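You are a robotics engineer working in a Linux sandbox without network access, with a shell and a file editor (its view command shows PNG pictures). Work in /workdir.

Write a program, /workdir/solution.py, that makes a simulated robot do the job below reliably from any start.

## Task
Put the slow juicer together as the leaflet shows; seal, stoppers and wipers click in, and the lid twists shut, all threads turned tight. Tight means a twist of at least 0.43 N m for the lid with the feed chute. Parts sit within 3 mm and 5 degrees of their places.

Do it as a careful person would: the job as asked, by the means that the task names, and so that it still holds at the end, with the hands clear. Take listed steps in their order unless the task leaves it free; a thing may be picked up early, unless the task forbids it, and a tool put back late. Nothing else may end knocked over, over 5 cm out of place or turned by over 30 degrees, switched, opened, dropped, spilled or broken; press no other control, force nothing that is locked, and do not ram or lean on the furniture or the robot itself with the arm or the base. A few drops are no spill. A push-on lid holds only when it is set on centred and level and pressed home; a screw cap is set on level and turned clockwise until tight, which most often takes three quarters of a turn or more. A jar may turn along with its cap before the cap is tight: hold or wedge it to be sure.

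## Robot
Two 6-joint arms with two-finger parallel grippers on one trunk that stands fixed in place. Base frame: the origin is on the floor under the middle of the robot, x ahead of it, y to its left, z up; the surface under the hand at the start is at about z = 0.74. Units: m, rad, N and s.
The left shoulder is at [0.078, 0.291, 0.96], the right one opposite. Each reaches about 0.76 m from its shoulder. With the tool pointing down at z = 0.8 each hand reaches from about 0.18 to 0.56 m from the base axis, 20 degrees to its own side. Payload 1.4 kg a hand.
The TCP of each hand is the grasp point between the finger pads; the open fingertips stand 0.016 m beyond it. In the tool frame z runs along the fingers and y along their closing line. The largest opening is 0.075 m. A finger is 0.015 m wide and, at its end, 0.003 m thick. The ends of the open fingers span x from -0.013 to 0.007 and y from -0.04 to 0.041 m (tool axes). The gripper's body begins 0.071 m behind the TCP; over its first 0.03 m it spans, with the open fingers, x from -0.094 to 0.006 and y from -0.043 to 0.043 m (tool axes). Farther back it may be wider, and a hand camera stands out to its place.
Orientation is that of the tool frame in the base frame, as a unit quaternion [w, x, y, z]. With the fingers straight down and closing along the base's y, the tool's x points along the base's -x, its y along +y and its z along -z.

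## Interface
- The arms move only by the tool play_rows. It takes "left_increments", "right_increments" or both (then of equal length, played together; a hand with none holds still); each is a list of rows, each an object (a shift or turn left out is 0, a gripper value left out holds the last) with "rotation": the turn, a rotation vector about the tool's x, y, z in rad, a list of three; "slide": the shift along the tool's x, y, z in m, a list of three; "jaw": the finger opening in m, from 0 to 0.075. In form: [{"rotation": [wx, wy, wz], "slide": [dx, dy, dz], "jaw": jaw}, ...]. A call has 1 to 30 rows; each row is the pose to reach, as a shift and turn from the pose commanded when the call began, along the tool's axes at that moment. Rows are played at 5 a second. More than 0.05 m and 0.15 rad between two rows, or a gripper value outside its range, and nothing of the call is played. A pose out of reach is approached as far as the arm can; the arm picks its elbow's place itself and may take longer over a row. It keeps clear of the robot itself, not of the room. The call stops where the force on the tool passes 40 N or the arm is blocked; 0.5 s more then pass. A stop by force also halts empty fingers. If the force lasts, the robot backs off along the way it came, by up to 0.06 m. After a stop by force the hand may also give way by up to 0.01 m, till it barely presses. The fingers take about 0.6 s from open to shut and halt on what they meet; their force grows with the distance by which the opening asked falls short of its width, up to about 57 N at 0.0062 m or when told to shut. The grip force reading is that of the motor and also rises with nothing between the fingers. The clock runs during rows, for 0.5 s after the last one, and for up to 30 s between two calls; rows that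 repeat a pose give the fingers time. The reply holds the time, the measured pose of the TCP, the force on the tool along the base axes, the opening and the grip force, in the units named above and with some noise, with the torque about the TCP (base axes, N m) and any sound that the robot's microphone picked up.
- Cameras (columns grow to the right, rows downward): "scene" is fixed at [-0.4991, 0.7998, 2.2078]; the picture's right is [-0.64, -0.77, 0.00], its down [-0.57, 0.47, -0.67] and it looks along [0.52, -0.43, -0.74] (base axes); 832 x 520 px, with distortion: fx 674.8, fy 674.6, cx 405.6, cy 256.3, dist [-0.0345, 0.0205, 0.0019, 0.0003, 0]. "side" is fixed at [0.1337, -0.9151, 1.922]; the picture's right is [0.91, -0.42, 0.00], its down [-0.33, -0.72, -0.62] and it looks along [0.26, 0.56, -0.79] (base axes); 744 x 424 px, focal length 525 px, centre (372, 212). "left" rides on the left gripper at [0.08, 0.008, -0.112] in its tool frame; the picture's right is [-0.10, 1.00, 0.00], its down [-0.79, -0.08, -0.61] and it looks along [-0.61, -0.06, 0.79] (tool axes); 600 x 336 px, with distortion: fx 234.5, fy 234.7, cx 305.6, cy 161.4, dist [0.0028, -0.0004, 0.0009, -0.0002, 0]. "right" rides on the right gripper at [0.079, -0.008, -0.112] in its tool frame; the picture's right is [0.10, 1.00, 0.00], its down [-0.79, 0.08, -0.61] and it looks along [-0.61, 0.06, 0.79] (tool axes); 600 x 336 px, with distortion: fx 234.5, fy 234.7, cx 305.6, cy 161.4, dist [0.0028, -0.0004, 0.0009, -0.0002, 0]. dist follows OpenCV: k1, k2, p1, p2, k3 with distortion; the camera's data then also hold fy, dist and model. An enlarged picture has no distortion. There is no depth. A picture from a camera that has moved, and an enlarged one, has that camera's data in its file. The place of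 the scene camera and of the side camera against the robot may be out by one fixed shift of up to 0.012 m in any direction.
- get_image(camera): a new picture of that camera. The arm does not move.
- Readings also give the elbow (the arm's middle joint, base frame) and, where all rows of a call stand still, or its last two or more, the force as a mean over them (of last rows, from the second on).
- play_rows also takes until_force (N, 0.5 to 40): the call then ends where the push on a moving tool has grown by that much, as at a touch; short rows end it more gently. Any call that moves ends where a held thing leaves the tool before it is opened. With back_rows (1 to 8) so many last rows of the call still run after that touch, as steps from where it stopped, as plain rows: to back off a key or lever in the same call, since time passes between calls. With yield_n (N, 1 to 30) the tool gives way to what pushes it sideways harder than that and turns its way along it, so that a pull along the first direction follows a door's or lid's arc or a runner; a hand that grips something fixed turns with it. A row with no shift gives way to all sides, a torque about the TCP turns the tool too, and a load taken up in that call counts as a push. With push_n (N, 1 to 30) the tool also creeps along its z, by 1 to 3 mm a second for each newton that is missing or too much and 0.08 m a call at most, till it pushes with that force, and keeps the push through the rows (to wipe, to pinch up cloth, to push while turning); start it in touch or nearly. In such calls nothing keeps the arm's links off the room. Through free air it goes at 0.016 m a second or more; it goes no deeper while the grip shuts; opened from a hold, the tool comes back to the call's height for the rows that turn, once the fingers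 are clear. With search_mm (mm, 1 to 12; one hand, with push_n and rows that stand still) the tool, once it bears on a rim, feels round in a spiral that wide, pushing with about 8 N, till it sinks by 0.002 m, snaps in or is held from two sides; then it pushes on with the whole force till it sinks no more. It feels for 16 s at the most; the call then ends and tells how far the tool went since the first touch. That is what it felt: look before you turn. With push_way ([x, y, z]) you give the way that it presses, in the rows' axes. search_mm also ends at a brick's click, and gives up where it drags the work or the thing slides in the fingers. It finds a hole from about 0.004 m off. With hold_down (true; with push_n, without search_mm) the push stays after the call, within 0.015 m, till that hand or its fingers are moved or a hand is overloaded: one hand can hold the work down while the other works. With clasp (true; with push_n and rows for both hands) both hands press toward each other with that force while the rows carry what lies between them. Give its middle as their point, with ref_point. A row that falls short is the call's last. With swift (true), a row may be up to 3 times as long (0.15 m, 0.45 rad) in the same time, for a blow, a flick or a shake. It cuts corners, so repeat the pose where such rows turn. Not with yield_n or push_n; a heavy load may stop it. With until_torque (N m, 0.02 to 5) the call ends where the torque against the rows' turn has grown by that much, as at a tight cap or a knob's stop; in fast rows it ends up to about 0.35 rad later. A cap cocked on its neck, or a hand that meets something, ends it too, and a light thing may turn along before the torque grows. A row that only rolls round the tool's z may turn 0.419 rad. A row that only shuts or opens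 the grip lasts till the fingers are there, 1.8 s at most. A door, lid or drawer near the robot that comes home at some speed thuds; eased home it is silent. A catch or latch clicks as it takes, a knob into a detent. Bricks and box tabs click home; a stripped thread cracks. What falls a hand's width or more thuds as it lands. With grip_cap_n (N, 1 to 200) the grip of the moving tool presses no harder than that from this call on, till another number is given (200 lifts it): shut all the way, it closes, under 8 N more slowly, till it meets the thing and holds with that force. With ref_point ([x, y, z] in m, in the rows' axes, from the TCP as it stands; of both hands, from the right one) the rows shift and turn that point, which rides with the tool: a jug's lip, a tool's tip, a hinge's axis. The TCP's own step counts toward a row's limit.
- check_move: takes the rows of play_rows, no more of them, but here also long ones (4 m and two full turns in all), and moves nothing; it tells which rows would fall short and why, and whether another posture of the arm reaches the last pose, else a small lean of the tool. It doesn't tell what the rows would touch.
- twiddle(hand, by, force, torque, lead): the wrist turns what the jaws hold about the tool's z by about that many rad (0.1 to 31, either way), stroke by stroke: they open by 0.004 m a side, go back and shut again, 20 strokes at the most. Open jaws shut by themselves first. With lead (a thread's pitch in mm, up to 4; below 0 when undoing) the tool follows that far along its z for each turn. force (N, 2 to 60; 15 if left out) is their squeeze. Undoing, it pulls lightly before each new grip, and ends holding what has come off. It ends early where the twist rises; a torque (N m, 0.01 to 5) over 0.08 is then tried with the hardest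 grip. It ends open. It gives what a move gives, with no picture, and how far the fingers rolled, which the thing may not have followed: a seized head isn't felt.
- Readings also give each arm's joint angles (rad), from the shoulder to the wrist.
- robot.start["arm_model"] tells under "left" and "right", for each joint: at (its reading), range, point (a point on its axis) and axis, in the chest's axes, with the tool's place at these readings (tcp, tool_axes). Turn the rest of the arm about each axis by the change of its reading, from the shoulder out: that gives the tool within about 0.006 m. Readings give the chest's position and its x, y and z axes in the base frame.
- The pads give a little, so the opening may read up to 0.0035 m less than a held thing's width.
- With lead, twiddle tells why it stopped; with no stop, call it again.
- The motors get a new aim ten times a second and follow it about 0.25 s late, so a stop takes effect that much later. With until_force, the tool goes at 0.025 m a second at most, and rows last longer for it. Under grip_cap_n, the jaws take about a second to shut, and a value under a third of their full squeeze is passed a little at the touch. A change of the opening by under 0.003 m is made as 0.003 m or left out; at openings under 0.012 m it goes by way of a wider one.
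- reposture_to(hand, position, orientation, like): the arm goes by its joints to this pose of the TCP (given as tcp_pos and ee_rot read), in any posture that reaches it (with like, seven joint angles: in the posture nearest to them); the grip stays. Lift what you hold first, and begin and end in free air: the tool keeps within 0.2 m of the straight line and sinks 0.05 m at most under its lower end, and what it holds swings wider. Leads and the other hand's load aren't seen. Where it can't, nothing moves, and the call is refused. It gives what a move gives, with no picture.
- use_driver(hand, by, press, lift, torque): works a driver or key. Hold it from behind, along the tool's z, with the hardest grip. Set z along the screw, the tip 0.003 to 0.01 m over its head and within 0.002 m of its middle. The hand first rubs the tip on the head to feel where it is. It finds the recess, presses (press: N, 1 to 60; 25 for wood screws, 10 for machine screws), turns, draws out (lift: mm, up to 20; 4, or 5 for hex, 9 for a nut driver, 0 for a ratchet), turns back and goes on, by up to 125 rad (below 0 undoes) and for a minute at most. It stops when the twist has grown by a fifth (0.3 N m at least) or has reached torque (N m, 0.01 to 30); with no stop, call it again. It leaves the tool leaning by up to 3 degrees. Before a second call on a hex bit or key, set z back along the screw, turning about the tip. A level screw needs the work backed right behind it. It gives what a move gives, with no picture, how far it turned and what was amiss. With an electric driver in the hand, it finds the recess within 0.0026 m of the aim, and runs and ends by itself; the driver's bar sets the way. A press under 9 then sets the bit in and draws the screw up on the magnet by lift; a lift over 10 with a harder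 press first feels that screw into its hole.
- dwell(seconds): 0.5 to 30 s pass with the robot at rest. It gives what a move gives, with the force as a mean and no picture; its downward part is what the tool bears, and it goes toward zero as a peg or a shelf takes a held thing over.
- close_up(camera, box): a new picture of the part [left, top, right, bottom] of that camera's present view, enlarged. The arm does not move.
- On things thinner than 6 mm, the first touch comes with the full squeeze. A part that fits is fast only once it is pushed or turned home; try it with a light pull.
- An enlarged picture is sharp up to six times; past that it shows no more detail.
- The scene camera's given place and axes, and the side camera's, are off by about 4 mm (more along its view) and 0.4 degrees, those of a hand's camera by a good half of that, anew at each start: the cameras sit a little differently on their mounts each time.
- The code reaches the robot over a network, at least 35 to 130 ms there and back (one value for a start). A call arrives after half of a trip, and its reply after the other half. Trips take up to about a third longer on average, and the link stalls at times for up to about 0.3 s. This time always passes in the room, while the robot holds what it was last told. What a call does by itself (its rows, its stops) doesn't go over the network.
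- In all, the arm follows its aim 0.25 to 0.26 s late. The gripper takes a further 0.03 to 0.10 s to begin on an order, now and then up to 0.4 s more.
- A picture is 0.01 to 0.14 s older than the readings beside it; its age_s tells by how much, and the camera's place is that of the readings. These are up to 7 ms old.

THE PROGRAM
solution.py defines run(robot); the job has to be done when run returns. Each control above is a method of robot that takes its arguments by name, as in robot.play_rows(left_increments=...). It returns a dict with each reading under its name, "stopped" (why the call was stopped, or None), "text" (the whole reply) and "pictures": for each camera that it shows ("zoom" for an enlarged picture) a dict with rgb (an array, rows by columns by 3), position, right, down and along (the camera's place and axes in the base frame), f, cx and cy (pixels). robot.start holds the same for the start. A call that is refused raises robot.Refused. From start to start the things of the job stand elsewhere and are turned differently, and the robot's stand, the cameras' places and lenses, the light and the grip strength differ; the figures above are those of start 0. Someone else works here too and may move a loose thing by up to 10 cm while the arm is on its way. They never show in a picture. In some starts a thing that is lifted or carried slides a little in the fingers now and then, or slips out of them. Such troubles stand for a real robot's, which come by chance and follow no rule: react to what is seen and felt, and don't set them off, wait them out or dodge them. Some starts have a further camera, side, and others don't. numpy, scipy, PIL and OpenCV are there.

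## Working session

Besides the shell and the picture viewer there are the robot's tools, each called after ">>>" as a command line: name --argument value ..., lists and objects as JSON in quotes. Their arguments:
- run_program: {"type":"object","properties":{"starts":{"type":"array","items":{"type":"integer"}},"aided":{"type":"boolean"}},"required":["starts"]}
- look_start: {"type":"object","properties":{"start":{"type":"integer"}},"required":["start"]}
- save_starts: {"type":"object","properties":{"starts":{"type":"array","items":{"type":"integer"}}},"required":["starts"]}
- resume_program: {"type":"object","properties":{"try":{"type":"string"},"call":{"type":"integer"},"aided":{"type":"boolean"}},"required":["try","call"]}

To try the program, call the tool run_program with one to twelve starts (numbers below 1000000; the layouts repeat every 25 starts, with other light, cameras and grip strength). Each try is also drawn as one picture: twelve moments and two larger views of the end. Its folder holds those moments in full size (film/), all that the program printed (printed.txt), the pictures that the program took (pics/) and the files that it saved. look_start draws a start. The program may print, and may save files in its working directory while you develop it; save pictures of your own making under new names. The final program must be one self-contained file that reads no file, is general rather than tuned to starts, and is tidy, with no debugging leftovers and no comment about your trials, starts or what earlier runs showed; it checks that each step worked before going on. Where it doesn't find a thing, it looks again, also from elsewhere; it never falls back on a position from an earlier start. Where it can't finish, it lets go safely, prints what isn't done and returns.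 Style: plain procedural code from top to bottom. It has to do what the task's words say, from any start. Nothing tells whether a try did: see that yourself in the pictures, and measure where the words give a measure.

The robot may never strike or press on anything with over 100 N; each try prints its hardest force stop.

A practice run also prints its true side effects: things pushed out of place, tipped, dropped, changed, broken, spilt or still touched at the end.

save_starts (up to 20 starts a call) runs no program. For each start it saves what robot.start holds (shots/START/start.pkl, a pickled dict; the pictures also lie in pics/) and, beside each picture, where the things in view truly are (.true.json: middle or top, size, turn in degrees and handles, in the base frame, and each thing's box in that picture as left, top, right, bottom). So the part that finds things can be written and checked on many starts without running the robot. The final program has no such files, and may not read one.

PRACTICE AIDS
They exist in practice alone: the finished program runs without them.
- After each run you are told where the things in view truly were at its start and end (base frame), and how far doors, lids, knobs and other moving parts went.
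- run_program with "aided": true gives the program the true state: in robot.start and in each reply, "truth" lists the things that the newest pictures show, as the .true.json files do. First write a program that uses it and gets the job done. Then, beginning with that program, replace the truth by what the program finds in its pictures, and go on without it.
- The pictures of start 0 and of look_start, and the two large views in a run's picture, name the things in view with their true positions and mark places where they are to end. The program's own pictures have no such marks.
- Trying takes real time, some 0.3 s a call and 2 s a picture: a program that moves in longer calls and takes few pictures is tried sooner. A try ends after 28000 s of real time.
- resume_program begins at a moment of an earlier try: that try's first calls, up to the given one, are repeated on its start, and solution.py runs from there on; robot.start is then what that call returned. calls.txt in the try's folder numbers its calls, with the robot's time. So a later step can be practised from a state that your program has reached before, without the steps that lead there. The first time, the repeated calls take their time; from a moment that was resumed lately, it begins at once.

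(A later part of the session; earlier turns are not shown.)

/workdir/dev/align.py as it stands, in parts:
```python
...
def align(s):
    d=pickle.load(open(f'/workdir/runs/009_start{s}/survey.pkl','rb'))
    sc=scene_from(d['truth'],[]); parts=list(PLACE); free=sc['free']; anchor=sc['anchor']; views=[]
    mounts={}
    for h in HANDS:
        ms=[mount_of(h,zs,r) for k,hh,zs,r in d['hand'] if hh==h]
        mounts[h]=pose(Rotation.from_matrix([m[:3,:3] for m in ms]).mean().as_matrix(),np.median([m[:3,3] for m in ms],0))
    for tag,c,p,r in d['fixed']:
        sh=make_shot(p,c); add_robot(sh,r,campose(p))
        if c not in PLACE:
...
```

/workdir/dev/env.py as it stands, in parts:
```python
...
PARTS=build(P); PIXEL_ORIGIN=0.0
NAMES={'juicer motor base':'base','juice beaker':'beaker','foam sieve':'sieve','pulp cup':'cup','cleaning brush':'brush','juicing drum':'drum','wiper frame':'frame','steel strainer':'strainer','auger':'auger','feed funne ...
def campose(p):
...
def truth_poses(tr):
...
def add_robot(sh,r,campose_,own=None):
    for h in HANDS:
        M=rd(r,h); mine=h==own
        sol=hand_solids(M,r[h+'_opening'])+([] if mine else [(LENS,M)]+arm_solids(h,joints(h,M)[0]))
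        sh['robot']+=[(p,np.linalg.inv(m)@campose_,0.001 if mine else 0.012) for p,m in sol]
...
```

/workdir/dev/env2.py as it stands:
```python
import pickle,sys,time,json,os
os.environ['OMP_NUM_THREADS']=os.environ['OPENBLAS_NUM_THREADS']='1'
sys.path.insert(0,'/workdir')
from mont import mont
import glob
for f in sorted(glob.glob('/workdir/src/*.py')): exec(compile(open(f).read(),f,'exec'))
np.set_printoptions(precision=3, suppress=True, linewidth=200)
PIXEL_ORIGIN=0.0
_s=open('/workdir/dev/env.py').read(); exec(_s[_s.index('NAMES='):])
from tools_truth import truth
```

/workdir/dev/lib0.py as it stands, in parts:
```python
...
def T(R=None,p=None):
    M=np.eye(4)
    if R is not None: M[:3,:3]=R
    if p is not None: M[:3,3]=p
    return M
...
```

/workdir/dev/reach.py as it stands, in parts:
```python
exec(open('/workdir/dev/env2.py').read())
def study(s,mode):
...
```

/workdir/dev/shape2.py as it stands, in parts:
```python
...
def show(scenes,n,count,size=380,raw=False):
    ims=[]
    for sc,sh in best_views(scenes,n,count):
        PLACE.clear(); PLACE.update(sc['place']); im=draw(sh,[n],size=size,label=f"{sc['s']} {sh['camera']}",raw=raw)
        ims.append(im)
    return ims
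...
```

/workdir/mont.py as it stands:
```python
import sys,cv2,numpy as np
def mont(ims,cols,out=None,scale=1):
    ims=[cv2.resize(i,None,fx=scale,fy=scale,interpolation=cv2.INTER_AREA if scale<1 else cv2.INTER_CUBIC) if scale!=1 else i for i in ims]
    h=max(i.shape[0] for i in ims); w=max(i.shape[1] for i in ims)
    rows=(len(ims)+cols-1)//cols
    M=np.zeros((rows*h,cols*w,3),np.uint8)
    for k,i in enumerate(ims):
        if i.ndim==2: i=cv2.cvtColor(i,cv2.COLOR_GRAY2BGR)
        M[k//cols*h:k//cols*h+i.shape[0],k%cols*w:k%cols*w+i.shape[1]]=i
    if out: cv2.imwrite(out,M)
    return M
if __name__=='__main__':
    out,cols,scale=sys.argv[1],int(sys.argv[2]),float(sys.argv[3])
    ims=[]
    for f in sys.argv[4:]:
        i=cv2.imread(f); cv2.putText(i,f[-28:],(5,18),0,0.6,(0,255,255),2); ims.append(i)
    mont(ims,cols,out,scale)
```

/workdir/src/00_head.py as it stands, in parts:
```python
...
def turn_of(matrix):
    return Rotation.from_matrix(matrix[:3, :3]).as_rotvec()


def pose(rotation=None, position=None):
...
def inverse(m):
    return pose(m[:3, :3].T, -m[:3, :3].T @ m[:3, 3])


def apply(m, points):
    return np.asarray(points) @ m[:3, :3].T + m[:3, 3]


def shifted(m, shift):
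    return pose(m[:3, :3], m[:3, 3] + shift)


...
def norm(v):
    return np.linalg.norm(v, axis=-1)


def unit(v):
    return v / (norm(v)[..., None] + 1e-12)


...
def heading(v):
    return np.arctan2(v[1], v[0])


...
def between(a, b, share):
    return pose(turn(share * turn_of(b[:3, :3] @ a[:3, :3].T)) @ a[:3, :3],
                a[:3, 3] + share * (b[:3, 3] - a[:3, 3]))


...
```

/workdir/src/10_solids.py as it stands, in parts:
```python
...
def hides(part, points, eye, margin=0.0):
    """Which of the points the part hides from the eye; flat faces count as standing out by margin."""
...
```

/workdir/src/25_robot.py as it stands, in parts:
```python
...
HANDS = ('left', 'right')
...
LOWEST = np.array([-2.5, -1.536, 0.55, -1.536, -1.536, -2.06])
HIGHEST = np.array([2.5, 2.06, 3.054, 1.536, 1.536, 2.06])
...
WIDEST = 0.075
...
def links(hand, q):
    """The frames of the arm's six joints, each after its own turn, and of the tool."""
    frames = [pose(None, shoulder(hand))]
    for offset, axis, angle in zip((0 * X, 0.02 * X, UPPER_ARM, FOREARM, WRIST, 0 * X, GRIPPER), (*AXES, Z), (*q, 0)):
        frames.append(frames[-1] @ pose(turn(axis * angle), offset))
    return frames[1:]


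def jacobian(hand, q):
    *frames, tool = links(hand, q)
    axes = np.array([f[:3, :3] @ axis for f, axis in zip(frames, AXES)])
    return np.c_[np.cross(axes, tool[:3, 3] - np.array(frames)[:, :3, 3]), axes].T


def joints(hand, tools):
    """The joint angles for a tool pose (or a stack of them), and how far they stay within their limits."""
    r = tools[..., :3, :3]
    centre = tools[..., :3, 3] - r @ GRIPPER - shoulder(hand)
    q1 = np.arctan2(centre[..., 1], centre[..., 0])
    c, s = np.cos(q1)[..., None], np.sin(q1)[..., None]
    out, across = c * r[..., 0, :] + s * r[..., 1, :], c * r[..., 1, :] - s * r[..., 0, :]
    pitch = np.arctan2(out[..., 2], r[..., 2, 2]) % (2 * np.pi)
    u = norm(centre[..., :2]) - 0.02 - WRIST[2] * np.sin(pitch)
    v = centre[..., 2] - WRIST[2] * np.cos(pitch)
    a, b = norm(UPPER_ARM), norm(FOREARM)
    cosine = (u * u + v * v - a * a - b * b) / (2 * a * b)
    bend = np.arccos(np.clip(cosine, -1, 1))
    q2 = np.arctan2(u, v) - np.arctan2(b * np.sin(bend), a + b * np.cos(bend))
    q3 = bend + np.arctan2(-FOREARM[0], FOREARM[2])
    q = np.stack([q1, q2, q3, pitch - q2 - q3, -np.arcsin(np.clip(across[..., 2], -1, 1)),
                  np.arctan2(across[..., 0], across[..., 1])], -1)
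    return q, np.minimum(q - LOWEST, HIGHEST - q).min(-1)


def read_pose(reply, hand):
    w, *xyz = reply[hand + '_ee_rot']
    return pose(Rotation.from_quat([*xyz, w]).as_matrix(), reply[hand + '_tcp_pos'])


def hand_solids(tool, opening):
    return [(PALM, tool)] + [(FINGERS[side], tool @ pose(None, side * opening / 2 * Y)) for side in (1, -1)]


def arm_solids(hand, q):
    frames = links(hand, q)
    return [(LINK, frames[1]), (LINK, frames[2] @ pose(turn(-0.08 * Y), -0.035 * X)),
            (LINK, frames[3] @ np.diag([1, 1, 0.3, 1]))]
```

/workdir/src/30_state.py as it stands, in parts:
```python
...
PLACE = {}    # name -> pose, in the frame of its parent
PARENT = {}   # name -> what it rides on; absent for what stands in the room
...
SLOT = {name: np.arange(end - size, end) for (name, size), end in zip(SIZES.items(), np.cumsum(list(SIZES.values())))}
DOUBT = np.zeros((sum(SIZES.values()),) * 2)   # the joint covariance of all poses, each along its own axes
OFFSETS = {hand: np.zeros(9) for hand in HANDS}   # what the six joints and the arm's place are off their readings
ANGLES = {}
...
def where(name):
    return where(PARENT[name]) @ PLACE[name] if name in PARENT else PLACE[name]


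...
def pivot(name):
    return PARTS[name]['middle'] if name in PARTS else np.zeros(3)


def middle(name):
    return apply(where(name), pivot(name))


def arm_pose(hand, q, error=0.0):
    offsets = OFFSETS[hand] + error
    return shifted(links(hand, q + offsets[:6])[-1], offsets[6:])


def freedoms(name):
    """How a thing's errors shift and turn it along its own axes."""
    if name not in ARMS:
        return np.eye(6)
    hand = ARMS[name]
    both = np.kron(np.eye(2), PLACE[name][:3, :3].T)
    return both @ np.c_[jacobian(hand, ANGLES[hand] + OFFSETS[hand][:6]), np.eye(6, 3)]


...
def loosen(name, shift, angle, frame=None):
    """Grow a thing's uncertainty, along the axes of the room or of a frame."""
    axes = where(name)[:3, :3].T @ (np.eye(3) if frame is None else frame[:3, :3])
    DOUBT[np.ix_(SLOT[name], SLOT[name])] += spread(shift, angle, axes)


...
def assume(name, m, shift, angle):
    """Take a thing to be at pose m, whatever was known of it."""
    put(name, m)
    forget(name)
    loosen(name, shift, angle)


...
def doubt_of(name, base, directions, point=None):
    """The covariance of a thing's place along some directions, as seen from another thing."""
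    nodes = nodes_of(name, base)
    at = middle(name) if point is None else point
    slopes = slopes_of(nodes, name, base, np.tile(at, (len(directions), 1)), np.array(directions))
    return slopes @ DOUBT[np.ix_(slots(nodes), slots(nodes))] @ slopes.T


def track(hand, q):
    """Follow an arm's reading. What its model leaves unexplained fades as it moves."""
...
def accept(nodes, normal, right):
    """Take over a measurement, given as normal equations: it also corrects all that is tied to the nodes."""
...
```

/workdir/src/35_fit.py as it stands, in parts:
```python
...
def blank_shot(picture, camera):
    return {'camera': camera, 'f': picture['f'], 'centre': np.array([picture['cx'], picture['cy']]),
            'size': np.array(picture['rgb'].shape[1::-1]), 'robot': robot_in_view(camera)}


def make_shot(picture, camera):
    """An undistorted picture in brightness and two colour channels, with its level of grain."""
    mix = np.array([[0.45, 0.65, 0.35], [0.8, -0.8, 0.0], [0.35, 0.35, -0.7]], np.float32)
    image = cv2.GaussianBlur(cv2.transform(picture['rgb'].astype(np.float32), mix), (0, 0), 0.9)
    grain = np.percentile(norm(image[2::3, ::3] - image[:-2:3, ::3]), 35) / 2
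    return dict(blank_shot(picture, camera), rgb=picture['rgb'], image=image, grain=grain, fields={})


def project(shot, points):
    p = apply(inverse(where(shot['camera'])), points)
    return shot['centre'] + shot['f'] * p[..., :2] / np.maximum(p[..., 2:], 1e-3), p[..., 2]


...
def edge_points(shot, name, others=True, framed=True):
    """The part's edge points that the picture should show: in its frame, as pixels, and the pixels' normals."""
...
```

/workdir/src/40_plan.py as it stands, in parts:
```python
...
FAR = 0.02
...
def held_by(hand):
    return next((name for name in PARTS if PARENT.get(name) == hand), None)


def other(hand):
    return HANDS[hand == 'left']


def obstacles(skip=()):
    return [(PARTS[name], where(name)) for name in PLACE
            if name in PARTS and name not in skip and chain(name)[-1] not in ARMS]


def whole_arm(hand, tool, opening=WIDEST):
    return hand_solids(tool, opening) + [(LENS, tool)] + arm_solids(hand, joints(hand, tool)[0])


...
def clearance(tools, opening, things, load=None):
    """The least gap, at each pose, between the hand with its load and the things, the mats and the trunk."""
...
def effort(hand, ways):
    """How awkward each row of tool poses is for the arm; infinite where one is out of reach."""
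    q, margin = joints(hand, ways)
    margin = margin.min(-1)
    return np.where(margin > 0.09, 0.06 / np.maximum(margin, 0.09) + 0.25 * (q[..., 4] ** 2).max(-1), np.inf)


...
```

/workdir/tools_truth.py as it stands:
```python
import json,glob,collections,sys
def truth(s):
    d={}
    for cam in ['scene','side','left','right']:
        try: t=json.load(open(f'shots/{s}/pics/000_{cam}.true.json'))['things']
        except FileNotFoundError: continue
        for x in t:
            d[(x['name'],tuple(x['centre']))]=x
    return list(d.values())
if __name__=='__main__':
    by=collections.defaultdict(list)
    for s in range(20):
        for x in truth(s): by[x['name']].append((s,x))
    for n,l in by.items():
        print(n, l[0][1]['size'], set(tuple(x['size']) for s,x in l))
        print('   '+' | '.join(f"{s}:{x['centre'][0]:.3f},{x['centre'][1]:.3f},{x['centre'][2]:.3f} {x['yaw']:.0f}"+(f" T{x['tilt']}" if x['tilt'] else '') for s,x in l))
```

```bash
cd /workdir && python3 - <<'E'
import re
p='src/25_robot.py'; s=open(p).read()
s=s.replace('''    """The joint angles for a tool pose (or a stack of them), and how far they stay within their limits."""''','''    """The joint angles for a tool pose, or for a stack of them."""''')
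s=s.replace('''    q = np.stack([q1, q2, q3, pitch - q2 - q3, -np.arcsin(np.clip(across[..., 2], -1, 1)),
                  np.arctan2(across[..., 0], across[..., 1])], -1)
    return q, np.minimum(q - LOWEST, HIGHEST - q).min(-1)
''','''    return np.stack([q1, q2, q3, pitch - q2 - q3, -np.arcsin(np.clip(across[..., 2], -1, 1)),
                     np.arctan2(across[..., 0], across[..., 1])], -1)


def slack(q):
    """How far joint angles stay within their limits."""
    return np.minimum(q - LOWEST, HIGHEST - q).min(-1)
''')
s=s.replace('''def hand_solids(''','''def camera_pose(picture):
    axes = np.array([picture['right'], picture['down'], picture['along']]).T
    return pose(Rotation.from_matrix(axes).as_matrix(), picture['position'])


def hand_solids(''')
open(p,'w').write(s)
p='src/30_state.py'; s=open(p).read()
s=s.replace('''def freedoms(name):''','''def tool_at(hand, q):
    """Where the hand truly is at these readings."""
    return arm_pose(hand, q) @ PLACE[hand]


def angles_for(hand, tools):
    """The readings at which the hand truly has a pose, or each of a stack of them."""
    return joints(hand, pose(None, -OFFSETS[hand][6:]) @ tools @ inverse(PLACE[hand])) - OFFSETS[hand][:6]


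def freedoms(name):''')
open(p,'w').write(s)
p='src/40_plan.py'; s=open(p).read()
s=s.replace('arm_solids(hand, joints(hand, tool)[0])','arm_solids(hand, joints(hand, tool))')
s=s.replace('''    q, margin = joints(hand, ways)
    margin = margin.min(-1)''','''    q = angles_for(hand, ways)
    margin = slack(q).min(-1)''')
open(p,'w').write(s)
E
cat > src/45_move.py <<'E'

# ---------------------------------------------------------------- moving the arms

LINE = {}      # the robot, and its last reply
AIM = {}       # hand -> the joint angles last commanded
WANT = {}      # hand -> the readings that this aim is meant to bring about
TRIM = {}      # hand -> what the joints have been found to need beyond that
PUSH = {}      # hand -> the force that it is to put up, to bear a load or to press
ADRIFT = set()  # hands whose aim the robot has changed by itself
STIFFNESS = np.array([80, 80, 80, 10, 10, 10])
SHAKE = np.array([0.5, 0.7, -0.7, 0.7, 0.7, 0.7]) * DEG
CALMING = [(-1) ** k * size for k, size in enumerate(np.linspace(1.5, 0.5, 8))] + [0]
DICE = np.random.default_rng(0)


class Setback(Exception):
    """A step did not go as planned."""


def call(control, **arguments):
    reply = LINE['reply'] = getattr(LINE['robot'], control)(**arguments)
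    for hand in HANDS:
        track(hand, joints(hand, read_pose(reply, hand)))
        OPENING[hand] = reply[hand + '_opening']
    return reply


def aim_for(hand, q, push=None):
    """The command under which the soft joints stand at q and put up a force."""
    return q + TRIM[hand] + jacobian(hand, q)[:3].T @ (PUSH[hand] if push is None else push) / STIFFNESS


def play(aims, jaws=None, **options):
    """Send joint aims, a list for each hand. Tells whether they were played to their end."""
    count = max(map(len, aims.values()))
    for first in range(0, count, 24):
        rows = {}
        for hand, way in aims.items():
            way = [way[min(k, len(way) - 1)] for k in range(first, min(first + 24, count))]
            back = inverse(links(hand, AIM[hand])[-1])
            jaw = {'jaw': float(np.clip(jaws[hand], 0, WIDEST))} if jaws else {}
            rows[hand + '_increments'] = [{'slide': step[:3, 3].tolist(), 'rotation': turn_of(step).tolist(), **jaw}
                                          for step in (back @ links(hand, q)[-1] for q in way)]
            AIM[hand] = way[-1]
        reply = call('play_rows', **rows, **options)
        if reply['stopped'] or any('out of reach' in key for key in reply):
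            for hand in aims:
                AIM[hand] = WANT[hand] = ANGLES[hand]
                TRIM[hand] = np.zeros(6)
                ADRIFT.add(hand)
            return False
    return True


def renew_aim(hand):
    """Give the arm a known aim where it stands; for free air only."""
    m = links(hand, ANGLES[hand])[-1]
    q = joints(hand, m)
    call('reposture_to', hand=hand, position=m[:3, 3].tolist(),
         orientation=np.roll(Rotation.from_matrix(m[:3, :3]).as_quat(), 1).tolist(),
         like=LINE['reply'][hand + '_joint angles'])
    AIM[hand] = WANT[hand] = q
    ADRIFT.discard(hand)


def in_steps(hand, corners, stride=0.03):
    """Joint angles from the first corner through the others, so close that the tool's steps stay within stride."""
    way = []
    for a, b in zip(corners, corners[1:]):
        rates = [jacobian(hand, q) @ (b - a) for q in (a, (a + b) / 2, b)]
        count = int(max(max(norm(rate[:3]), 0.3 * norm(rate[3:])) for rate in rates) / stride) + 1
        way += list(np.linspace(a, b, count + 1)[1:])
    return way


def follow(ways, calm=False, tremble=0.0, jaws=None, **options):
    """Lead the hands along lists of readings. Shaking frees the joints from their friction."""
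    aims = {}
    for hand, way in ways.items():
        rows = [aim_for(hand, q) + tremble * (-1) ** (len(way) - k) * SHAKE for k, q in enumerate(way)]
        aims[hand] = in_steps(hand, [AIM[hand], rows[0]], 0.04) + rows[1:]
        aims[hand] += [aim_for(hand, way[-1]) + size * SHAKE for size in (CALMING if calm else [0])]
        WANT[hand] = way[-1]
    return play(aims, jaws, **options)


def straight(hand, goal, stride=0.02):
    """Readings along a straight line to a pose."""
    start = tool_at(hand, WANT[hand])
    count = int(max(norm(goal[:3, 3] - start[:3, 3]), 0.25 * norm(turn_of(goal @ inverse(start)))) / stride) + 1
    way = angles_for(hand, np.array([between(start, goal, (k + 1) / count) for k in range(count)]))
    if slack(way).min() < 0.02:
        raise Setback(f'the {hand} hand cannot reach that far')
    return list(way)


def glide(hand, goal, stride=0.02, **options):
    if not follow({hand: straight(hand, goal, stride)}, **options):
        raise Setback(f'the {hand} hand was stopped')


def trim(hand):
    """Learn from what the joints miss after a calm move in free air."""
    miss = WANT[hand] - ANGLES[hand]
    TRIM[hand] = np.clip(TRIM[hand] + np.where(np.abs(miss) > 0.4 * DEG, 0.85, 0.35) * miss, -3 * DEG, 3 * DEG)


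def set_jaws(jaws, **options):
    return play({hand: [AIM[hand]] for hand in jaws}, jaws, **options)


def route(hand, end):
    """Readings from the present ones to end that keep the hand and its load clear of everything."""
    start, load = WANT[hand], held_by(hand)
    things = obstacles() + whole_arm(other(hand), where(other(hand)), OPENING[other(hand)])
    raised = np.array([0, -1.0, 0, 0.5, 0, 0])
    detours = [[]] + [[start + a * raised, end + b * raised]
                      for a, b in sorted(itertools.product((0, 0.12, 0.25, 0.4, 0.6), repeat=2), key=sum)[1:]]
    for size in np.linspace(0.15, 0.5, 60):
        halfway = (start + end) / 2 + 0.4 * raised + size * DICE.normal(size=6)
        detours.append([start + 0.3 * DICE.random() * raised, halfway, end + 0.3 * DICE.random() * raised])
    best = -np.inf, None
    for corners in detours:
        if corners and slack(np.array(corners)).min() < min(0.06, slack(start), slack(end)):
            continue
        way = in_steps(hand, [start, *corners, end])
        tools = np.array([tool_at(hand, q) for q in [start] + way])
        gaps = clearance(tools, OPENING[hand], things, load)
        length = np.r_[0, np.cumsum(norm(np.diff(tools[:, :3, 3], axis=0)))]
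        need = np.minimum(gaps[0] + 0.2 * length, gaps[-1] + 0.2 * (length[-1] - length)) - MM
        spare = (gaps - np.minimum(need, 0.9 * FAR)).min()
        if spare >= 0:
            return way
        best = max(best, (spare, way), key=lambda pair: pair[0])
    if best[0] < -6 * MM:
        raise Setback(f'no free way for the {hand} hand')
    return best[1]


def travel(hand, goal, calm=False):
    if hand in ADRIFT:
        renew_aim(hand)
    TRIM[hand] = np.zeros(6)
    if not follow({hand: route(hand, angles_for(hand, goal))}, calm):
        raise Setback(f'the {hand} hand was stopped on its way')
E
cat > src/50_look.py <<'E'

# ---------------------------------------------------------------- looking

PLAIN = {}    # camera -> its unenlarged picture's size, focal length and centre
MOUNT = {}    # hand -> its camera's place as the robot gives it


def begin(robot):
    """Set up what is known of the robot and its cameras."""
    LINE.update(robot=robot, reply=robot.start)
    for hand in HANDS:
        arm, read = hand + ' arm', read_pose(robot.start, hand)
        PARENT.update({hand: arm, hand + ' camera': hand})
        PLACE[hand], TRIM[hand], PUSH[hand] = np.eye(4), np.zeros(6), np.zeros(3)
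        track(hand, joints(hand, read))
        causes = np.diag([0.4 * DEG] * 3 + [2.2 * DEG] * 3 + [3 * MM] * 3)
        causes[6, 1:4] = 4.6 * MM / DEG * np.diag(causes)[1:4]
        DOUBT[np.ix_(SLOT[arm], SLOT[arm])] = causes @ causes.T
        MOUNT[hand] = PLACE[hand + ' camera'] = inverse(read) @ camera_pose(robot.start['pictures'][hand])
        loosen(hand + ' camera', 2.3, 0.22)
        renew_aim(hand)
    for name, picture in robot.start['pictures'].items():
        camera = name + ' camera' * (name in HANDS)
        if name not in HANDS:
            assume(camera, camera_pose(picture), 9, 0.45)
        PLAIN[camera] = dict(blank_shot(picture, camera), name=name)


def fixed_cameras():
    return [camera for camera in PLAIN if camera not in PARENT]


def enlarge(camera, box):
    picture = LINE['robot'].close_up(camera=PLAIN[camera]['name'], box=[float(edge) for edge in box])['pictures']['zoom']
    if camera in PARENT:
        hand = PARENT[camera]
        track(hand, joints(hand, camera_pose(picture) @ inverse(MOUNT[hand])))
    return make_shot(picture, camera)


def shoot(camera, points, margin):
    """An enlarged picture of some points and a margin round them, if the camera has them in view."""
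    plain = PLAIN[camera]
    pixels, depth = project(plain, points)
    inside = (depth > 0.03) & (np.abs(pixels - plain['size'] / 2) < plain['size'] / 2).all(1)
    if inside.mean() < 0.3:
        return None
    pad = margin * plain['f'] / np.median(depth[inside])
    low, high = pixels[inside].min(0) - pad, pixels[inside].max(0) + pad
    size = plain['size'] * np.clip(((high - low) / plain['size']).max(), 1 / 6, 1)
    corner = np.clip((low + high - size) / 2, 0, plain['size'] - size)
    return enlarge(camera, [*corner, *(corner + size)])


def unsure(name, base=None):
    """The largest standard deviation of a thing's place, as seen from another."""
    return np.sqrt(np.linalg.eigvalsh(doubt_of(name, base, np.eye(3)))[-1])


def shoot_at(camera, name, points=None):
    points = apply(where(name), PARTS[name]['skin']) if points is None else points
    return shoot(camera, points, 5 * MM + 2.5 * unsure(name, camera))


def measure(views, least=0.3):
    """Fit the views, leave out those that don't bear their part out, and take over the rest.

    Gives the best support of each part, and None for a part that no picture could show.
    """
    seen = dict.fromkeys(name for _, name in views)
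    views = [(shot, name) for shot, name in views if shot and len(edge_points(shot, name)[0]) >= 12]
    while views:
        result = fit(views)
        good = result['support'] >= min(least, result['support'].max() + (result['support'].max() < least))
        for (_, name), support, kept in zip(views, result['support'], good):
            if not kept or good.all():
                seen[name] = max(seen[name] or 0, support)
        if good.all():
            accept(*result['equations'])
            break
        views = list(itertools.compress(views, good))
    return seen


def look(names, cameras, points=None):
    """Measure parts: each in pictures of its own, or all in pictures of the given points."""
    views = []
    for camera in cameras:
        shot = None if points is None else shoot_at(camera, names[0], points)
        views += [(shoot_at(camera, name) if points is None else shot, name) for name in names]
    return measure(views)


def see_fingers(hand):
    """Find how the camera sits on the hand from a picture of the open fingers."""
    camera = hand + ' camera'
    measure([(shoot(camera, apply(where(hand), OPEN_HAND['creases'][:, :3]), 8 * MM), hand)])


def view_poses(hand, target, distances):
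    """Poses of a hand that put the target in its camera's view above the fingers, and the directions to the camera."""
    mount = PLACE[hand + ' camera']
    axes = np.meshgrid(np.arange(0, 360, 15), np.arange(-10, 61, 14), (-25, 0, 25), (16, 28), distances)
    azimuth, tilt, aside, up, distance = (axis.ravel() for axis in axes)
    rotations = Rotation.from_euler('yz', np.c_[-tilt, azimuth], degrees=True).as_matrix() * [-1, 1, -1]
    rays = unit(np.c_[-np.tan(up * DEG), np.tan(aside * DEG), np.ones(len(up))])
    tools = np.tile(np.eye(4), (len(up), 1, 1))
    tools[:, :3, :3] = rotations
    tools[:, :3, 3] = target - np.einsum('nij,nj->ni', rotations, mount[:3, 3] + rays * distance[:, None])
    return tools, -np.einsum('nij,nj->ni', rotations, rays)


def viewpoint(hand, points, toward=None, busy=(), distances=(0.26, 0.32), skip=()):
    """A free pose from which the hand's camera sees the points, best from a given direction.

    Busy are solids that the other arm is about to fill; skip are parts that don't count as hiding.
    """
    target, mount = points.mean(0), PLACE[hand + ' camera']
    tools, ways = view_poses(hand, target, distances)
    costs = effort(hand, tools[:, None]) + 0.1 * norm(angles_for(hand, tools) - ANGLES[hand])
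    if toward is not None:
        costs += 3 * (1 - ways @ toward)
    things = obstacles() + list(busy)
    screens = [(part, inverse(m)) for part, m in obstacles(skip) + list(busy) if not part['clear']]
    best = np.inf, None
    for k in np.argsort(costs)[:250]:
        if costs[k] >= best[0]:
            break
        if clearance([tools[k]], WIDEST, things).min() < 0.95 * FAR:
            continue
        eye = apply(tools[k], mount[:3, 3])
        hidden = np.any([hides(part, apply(back, points), apply(back, eye)) for part, back in screens], 0)
        best = min(best, (costs[k] + 4 * hidden.mean(), k))
    if best[1] is None:
        raise Setback(f'no place for the {hand} hand to look from')
    return tools[best[1]]
E
sed -i 's/^np.set_printoptions.*/&/' dev/env2.py
cat > dev/t_fit.py <<'E'
exec(open('/workdir/dev/env2.py').read())
def replay(s):
    d=pickle.load(open(f'/workdir/runs/009_start{s}/survey.pkl','rb'))
    class R: start=d['start']
    global renew_aim
    renew_aim=lambda h:None
    PLACE.clear(); PARENT.clear(); DOUBT[:]=0; PLAIN.clear()
    for h in HANDS: OFFSETS[h][:]=0
    begin(R); T=truth_poses(d['truth']); rng=np.random.default_rng(0)
    for n,m in T.items(): assume(n,shifted(m,np.r_[rng.normal(size=2)*0.004,0]),(6,6,1),(1,1,3))
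    def rep(r):
        for h in HANDS: track(h,joints(h,read_pose(r,h))); OPENING[h]=r[h+'_opening']
    rep(d['fixed'][-1][3])
    for t,c,p in d['zoom']:
        n=NAMES[t['name']]; t0=time.time(); sh=make_shot(p,c); r=measure([(sh,n)]); print(f'{n[:5]}:{r[n] or 0:.2f}',end=' ')
    print()
    for k,h,zs,r in d['hand']:
        rep(r); t0=time.time(); shs=[make_shot(z,h+' camera') for z in zs]
        a=measure([(shs[2],h)]) if k<2 else ''
        b=measure([(sh,n) for n in T for sh in shs[:2]])
        print(k,h,a,' '.join(f'{n[:5]}:{v:.2f}' for n,v in b.items() if v is not None),(OFFSETS[h]/np.r_[[DEG]*6,[MM]*3]).round(1),f'{time.time()-t0:.1f}s')
    print(' | '.join(f'{n[:5]} {((middle(n)-apply(T[n],pivot(n)))/MM).round(1)} {unsure(n)/MM:.1f}' for n in T))
for s in sys.argv[1:]: replay(int(s))
E
python3 dev/t_fit.py 2 2>&1 | tail -20
```

```text
base:0.70 base:0.59 beake:0.59 beake:0.00 sieve:0.85 sieve:0.00 cup:0.74 cup:0.55 drum:0.73 drum:0.51 frame:0.75 frame:0.68 strai:0.79 strai:0.00 auger:0.38 auger:0.40 funne:0.20 funne:0.23 pushe:0.73 pushe:0.66 seal:0.86 seal:0.00 
0 left {'left': np.float64(0.8706595367510653)} base:0.60 frame:0.62 strai:0.61 seal:0.88 juice:0.84 pulp :0.84 wiper:0.79 wiper:0.70 [  0.2  -0.1  -0.2  -2.6   0.7  -0.  -12.8   1.9   1. ] 0.3s
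0 right {'right': np.float64(0.7656331064407826)} base:0.61 beake:0.36 sieve:0.75 cup:0.85 brush:0.78 strai:0.53 pushe:0.48 [-0.4 -0.  -0.2 -1.8 -1.5 -2.8 -8.6 -5.6  1.5] 0.3s
1 left {'left': np.float64(0.9103026509598897)} base:0.57 drum:0.53 [  0.2  -0.   -0.3  -2.5   0.7   0.2 -13.7   2.2   0.2] 0.1s
1 right {'right': np.float64(0.8465574393015107)} base:0.55 cup:0.87 auger:0.34 funne:0.27 [ 0.3  0.1 -0.3 -1.7 -1.2 -1.9 -9.9 -6.3  0.9] 0.3s
2 left  base:0.68 beake:0.63 brush:0.70 drum:0.49 strai:0.71 [  0.1   0.   -0.3  -2.4   0.5   0.2 -12.5   2.7   0.5] 0.2s
2 right  base:0.50 strai:0.52 seal:0.82 juice:0.71 pulp :0.78 wiper:0.72 wiper:0.56 [  0.3   0.5  -0.4  -2.3  -0.6  -1.8 -12.3  -3.9   2.8] 0.3s
3 left  base:0.61 drum:0.48 frame:0.77 [  0.1   0.   -0.3  -2.5   0.5   0.2 -13.4   1.9   0.4] 0.2s
3 right  base:0.56 cup:0.60 auger:0.38 funne:0.27 [  0.4   0.6  -0.4  -2.3  -0.5  -1.8 -11.6  -4.2   2.9] 0.3s
4 left  base:0.91 drum:0.66 frame:0.68 strai:0.69 juice:0.62 pulp :0.82 wiper:0.56 wiper:0.53 [  0.2   0.2  -0.3  -2.6   0.6   0.2 -13.7   1.1   0.8] 0.3s
4 right  base:0.55 beake:0.37 sieve:0.83 cup:0.58 brush:0.23 auger:0.47 funne:0.23 [  0.3   0.6  -0.4  -2.1  -0.6  -1.7 -11.3  -3.3   2.6] 0.3s
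5 left  base:0.61 drum:0.48 frame:0.70 strai:0.66 [  0.2   0.1  -0.3  -2.5   0.6   0.2 -13.6   1.2   0.4] 0.2s
5 right  base:0.51 beake:0.37 sieve:0.86 cup:0.54 auger:0.27 funne:0.27 [  0.2   0.5  -0.6  -1.7  -0.6  -1.7 -10.6  -2.5   1.3] 0.4s
base [-0.6  0.8 -0.5] 1.0 | beake [-0.8 -0.3  1.4] 1.0 | sieve [-0.5 -1.5  0.8] 1.1 | cup [-0.6 -0.6  0.5] 1.1 | brush [ 0.  -1.4 -2. ] 1.0 | drum [-2.1  1.8 -1.1] 1.3 | frame [-1.3  1.3 -0.4] 1.4 | strai [-1.6  0.7 -0.5] 1.1 | auger [ 0.  -1.8 -1.4] 1.3 | funne [1.6 4.2 0. ] 6.0 | pushe [-0.6 -0.3  1.2] 1.3 | seal [-2.   1.4  0.6] 1.4 | juice [-1.9  0.6  0.5] 1.1 | pulp  [-1.9  0.6  0.1] 1.3 | wiper [-1.6  1.1 -0.3] 1.2 | wiper [-1.2 -0.5  1.3] 1.1
```

```bash
cd /workdir && python3 dev/t_fit.py 1 5 7 11 14 2>&1 | grep -v "^[0-5] left" | grep -v "^[2-5] right" | cut -c1-420; python3 - <<'E'
exec(open('/workdir/dev/env2.py').read())
for s in range(20):
    T=truth_poses(truth(s)); w=sorted([T['wiper 1'][:3,3],T['wiper 2'][:3,3]],key=lambda p:p[1]); b=apply(T['brush'],[0,0,0.06])
    print(s,'wiper',w[0][:2],'brush',b[:2],'base',T['base'][:2,3],round(heading(T['base'][:3,0])/DEG),[ (n,T[n][:2,3]) for n in T if n not in('base',) and w[0][1]-0.42<T[n][1,3]<w[0][1]-0.005])
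E
```

```text
base:0.66 base:0.51 beake:0.52 beake:0.00 sieve:0.83 sieve:0.00 cup:0.65 cup:0.52 drum:0.62 drum:0.12 frame:0.67 frame:0.38 strai:0.80 strai:0.00 auger:0.32 auger:0.27 funne:0.18 funne:0.30 pushe:0.65 pushe:0.62 seal:0.85 seal:0.81 
0 right {'right': np.float64(0.9082752102752265)} base:0.59 beake:0.64 sieve:0.82 cup:0.92 brush:0.79 pushe:0.60 [ 0.   0.1  0.1  2.3 -0.1 -4.5 11.5 -1.1 -0.9] 0.3s
1 right {'right': np.float64(0.8790697650508327)} base:0.55 beake:0.63 cup:0.81 auger:0.40 funne:0.31 [ 0.7  0.2  0.   2.5 -0.  -3.7 10.7 -1.5 -1.8] 0.3s
base [-0.1  1.9 -0.7] 0.9 | beake [0.5 0.6 1.8] 0.9 | sieve [ 0.9 -0.9  1.7] 1.0 | cup [ 1.4 -0.1  1.6] 1.0 | brush [ 1.2  0.5 -1.1] 0.9 | drum [-0.1  2.9 -1. ] 1.3 | frame [-2.   2.6  0.7] 1.3 | strai [-1.3  2.8  1.6] 1.1 | auger [ 3.1  3.7 -3. ] 1.3 | funne [1.3 2.9 0.6] 1.2 | pushe [ 2.4 -1.6  1.5] 1.1 | seal [-2.   3.1  4.6] 1.4 | juice [-1.4  2.3  0.2] 1.0 | pulp  [-1.6  1.  -6.5] 1.0 | wiper [-1.4  2.1 -0.5] 1.
base:0.64 base:0.64 beake:0.58 beake:0.52 sieve:0.87 sieve:0.86 cup:0.70 cup:0.80 drum:0.56 drum:0.48 frame:0.62 frame:0.57 strai:0.78 strai:0.75 auger:0.59 auger:0.56 funne:0.62 funne:0.81 pushe:0.25 pushe:0.17 seal:0.60 seal:0.35 
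0 right {'right': np.float64(0.9118435547134965)} brush:0.77 pushe:0.18 [-0.  -0.  -0.   0.5 -1.1  0.2  2.2  0.1  0.6] 0.1s
1 right {'right': np.float64(0.9104978315500648)} base:0.61 beake:0.52 sieve:0.89 cup:0.64 auger:0.45 funne:0.50 [-0.   0.1  0.   1.  -1.3 -0.5  4.1 -0.3 -0.4] 0.3s
base [ 0.1  4.4 -0.7] 0.7 | beake [0.1 3.3 1.1] 0.6 | sieve [1.1 2.7 0.6] 0.7 | cup [1.4 2.9 0.8] 0.7 | brush [ 0.9  2.4 -0.4] 0.6 | drum [-0.3  5.9 -0.8] 1.2 | frame [-2.5  5.5 -0. ] 1.2 | strai [-1.9  5.2 -0.3] 1.0 | auger [ 1.9  2.6 -0.5] 0.8 | funne [ 2.3  2.9 -0.6] 0.8 | pushe [-0.5  5.5  0. ] 6.0 | seal [-3.7  7.6  0.6] 1.4 | juice [-2.6  5.   0.1] 1.2 | pulp  [-1.8  4.6  0.2] 0.9 | wiper [-2.6  4.6 -0.3] 1.0 |
base:0.65 base:0.58 beake:0.24 beake:0.26 sieve:0.89 sieve:0.00 cup:0.75 cup:0.79 drum:0.56 drum:0.55 frame:0.00 frame:0.72 strai:0.75 strai:0.74 auger:0.55 auger:0.61 funne:0.57 funne:0.65 pushe:0.15 pushe:0.19 seal:0.00 seal:0.34 
0 right {'right': np.float64(0.8787277637533293)} base:0.66 beake:0.51 sieve:0.84 cup:0.76 brush:0.81 pushe:0.19 [ -0.   -0.   -0.2  -2.8  -0.7  -2.5 -12.3  -1.5   1.2] 0.4s
1 right {'right': np.float64(0.9063244956379304)} base:0.61 cup:0.72 auger:0.52 funne:0.48 [  0.1  -0.   -0.3  -2.8  -0.7  -2.5 -13.3  -1.3   0.6] 0.2s
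base [ 1.9  4.6 -0.4] 1.0 | beake [ 0.9  1.9 -0.6] 1.1 | sieve [1.3 3.4 0.9] 1.2 | cup [1.6 3.6 0.9] 1.2 | brush [ 1.1  4.3 -1.9] 1.1 | drum [-0.3  6.1 -0. ] 1.3 | frame [-0.5  6.1  1.2] 1.5 | strai [0.4 4.5 0.4] 1.1 | auger [ 2.2  3.1 -0.5] 1.4 | funne [ 2.1  3.4 -1.1] 1.5 | pushe [-0.5  5.5  0. ] 6.0 | seal [-3.6  7.6 -0.4] 1.5 | juice [-0.   4.8  1.4] 1.1 | pulp  [-0.   4.9  1.1] 1.1 | wiper [-0.4  5.1 -2.1] 1.2 |
base:0.61 base:0.66 beake:0.51 beake:0.55 sieve:0.78 sieve:0.88 cup:0.58 cup:0.86 drum:0.47 drum:0.60 frame:0.65 frame:0.74 strai:0.71 strai:0.83 auger:0.33 auger:0.21 funne:0.54 funne:0.82 pushe:0.66 pushe:0.73 seal:0.82 seal:0.91 
0 right {'right': np.float64(0.8458448334322551)} base:0.43 sieve:0.69 brush:0.75 pushe:0.53 wiper:0.64 [-0.1  0.1  0.1  1.  -0.6  0.6  4.9 -0.4 -0.4] 0.2s
1 right {'right': np.float64(0.9052486845856396)} base:0.64 beake:0.56 cup:0.76 auger:0.31 funne:0.51 [ 0.1  0.1 -0.   1.1 -0.6  0.6  5.1 -0.3 -0.8] 0.2s
base [ 1.9  1.  -0.5] 0.8 | beake [ 1.1 -0.2  1.2] 0.8 | sieve [ 1.3 -0.4  1. ] 0.9 | cup [ 1.8 -0.2  1.2] 0.9 | brush [ 2.  -0.5  0.6] 0.8 | drum [ 0.9  2.9 -0.6] 1.2 | frame [1.6 2.6 0.2] 1.3 | strai [ 1.1  1.3 -0.1] 1.0 | auger [ 4.2  0.6 -3.3] 1.0 | funne [ 1.5 -0.7 -0.2] 1.0 | pushe [ 0.6 -0.1  0.8] 1.0 | seal [1.  2.5 0.4] 1.4 | juice [0.8 2.  0. ] 1.1 | pulp  [1.  2.1 0.4] 1.2 | wiper [ 1.3  0.2 -0.6] 1.1 | wi
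base:0.62 base:0.52 beake:0.46 beake:0.54 sieve:0.81 sieve:0.84 cup:0.54 cup:0.70 drum:0.41 drum:0.51 frame:0.44 frame:0.44 strai:0.71 strai:0.71 auger:0.57 auger:0.55 funne:0.19 funne:0.20 pushe:0.63 pushe:0.63 seal:0.62 seal:0.34 
0 right {'right': np.float64(0.8084509447595896)} brush:0.69 auger:0.44 [ 0.3 -0.1 -0.1  1.1  1.3 -1.   5.5  2.2  2.1] 0.1s
1 right {'right': np.float64(0.884452030747734)} base:0.57 beake:0.50 sieve:0.84 cup:0.61 funne:0.75 pushe:0.63 [ 0.3  0.2 -0.1  0.2  1.4 -1.   0.9  3.7  0.6] 0.2s
base [ 1.8  2.2 -0.7] 0.9 | beake [3.4 1.  0.6] 0.8 | sieve [ 3.6 -0.1 -0. ] 0.8 | cup [3.6 1.  0.4] 0.8 | brush [-1.9 -1.7  0.6] 0.8 | drum [-0.7  3.8 -0.5] 1.3 | frame [-1.8  2.4 -1.4] 1.5 | strai [-0.1  1.6 -0.1] 1.1 | auger [ 4.4 -0.9 -0.5] 0.9 | funne [5.4 1.1 0.2] 1.2 | pushe [ 4.7  0.6 -0.6] 0.9 | seal [-4.1  4.4  0.4] 1.5 | juice [-1.7  2.2  0.9] 1.3 | pulp  [-2.   2.2  0.7] 1.3 | wiper [-1.2  1.9 -0.1] 1.2 |
0 wiper [0.318 0.22 ] brush [ 0.299 -0.321] base [ 0.477 -0.04 ] -92 [('pulp stopper', array([0.304, 0.157]))]
1 wiper [0.257 0.255] brush [ 0.255 -0.285] base [0.464 0.016] -22 [('juice stopper', array([0.416, 0.205])), ('pulp stopper', array([0.252, 0.201]))]
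2 wiper [0.241 0.192] brush [ 0.275 -0.37 ] base [ 0.513 -0.077] 1 [('strainer', array([0.354, 0.158])), ('juice stopper', array([0.252, 0.158]))]
3 wiper [0.253 0.268] brush [ 0.253 -0.28 ] base [0.481 0.017] 173 []
4 wiper [0.261 0.174] brush [ 0.258 -0.388] base [ 0.382 -0.105] 4 [('juice stopper', array([0.338, 0.113]))]
5 wiper [0.407 0.255] brush [ 0.404 -0.259] base [0.584 0.029] -20 [('pulp stopper', array([0.484, 0.244]))]
6 wiper [0.356 0.197] brush [ 0.366 -0.342] base [ 0.566 -0.037] 9 [('juice stopper', array([0.433, 0.16 ]))]
7 wiper [0.259 0.255] brush [ 0.254 -0.279] base [0.492 0.042] 179 [('strainer', array([0.415, 0.234])), ('juice stopper', array([0.251, 0.222])), ('pulp stopper', array([0.306, 0.237]))]
8 wiper [0.257 0.255] brush [ 0.252 -0.276] base [0.435 0.011] -180 []
9 wiper [0.311 0.176] brush [ 0.303 -0.34 ] base [ 0.54  -0.056] 28 [('strainer', array([0.394, 0.169]))]
10 wiper [0.264 0.274] brush [ 0.27  -0.273] base [0.479 0.078] 8 []
11 wiper [0.367 0.145] brush [ 0.33  -0.372] base [ 0.555 -0.078] 165 []
12 wiper [0.3   0.261] brush [ 0.308 -0.266] base [0.451 0.022] -28 [('juice stopper', array([0.532, 0.222]))]
13 wiper [0.269 0.221] brush [ 0.253 -0.302] base [ 0.434 -0.032] 6 [('strainer', array([0.391, 0.206]))]
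14 wiper [0.421 0.212] brush [ 0.387 -0.282] base [0.602 0.034] -2 []
15 wiper [0.257 0.255] brush [ 0.262 -0.303] base [0.428 0.008] -95 [('juice stopper', array([0.369, 0.222]))]
16 wiper [0.365 0.225] brush [ 0.354 -0.325] base [ 0.543 -0.052] 160 [('juice stopper', array([0.347, 0.186])), ('pulp stopper', array([0.418, 0.172]))]
17 wiper [0.307 0.205] brush [ 0.295 -0.375] base [ 0.504 -0.004] 5 [('pulp stopper', array([0.391, 0.141]))]
18 wiper [0.371 0.261] brush [ 0.35  -0.229] base [0.529 0.025] -164 [('pulp stopper', array([0.455, 0.195]))]
19 wiper [0.376 0.311] brush [ 0.354 -0.23 ] base [0.59  0.046] -40 []
```

```bash
cd /workdir && python3 - <<'E'
exec(open('/workdir/dev/env2.py').read())
ims=[]
for s in (1,2,11,14):
    d=pickle.load(open(f'/workdir/runs/009_start{s}/survey.pkl','rb'))
    for t,c,p in d['zoom']:
        if t['name'] in('auger','feed funnel'):
            im=p['rgb'][...,::-1]; h,w=im.shape[:2]; im=cv2.resize(im[h//2-130:h//2+130,w//2-130:w//2+130],(240,240)); cv2.putText(im,f"{s} {t['tilt']} {t['centre'][2]}",(3,15),0,0.5,(0,255,255),1); ims.append(im)
mont(ims,8,'v/a.png')
E
```

```text
(no output)
```

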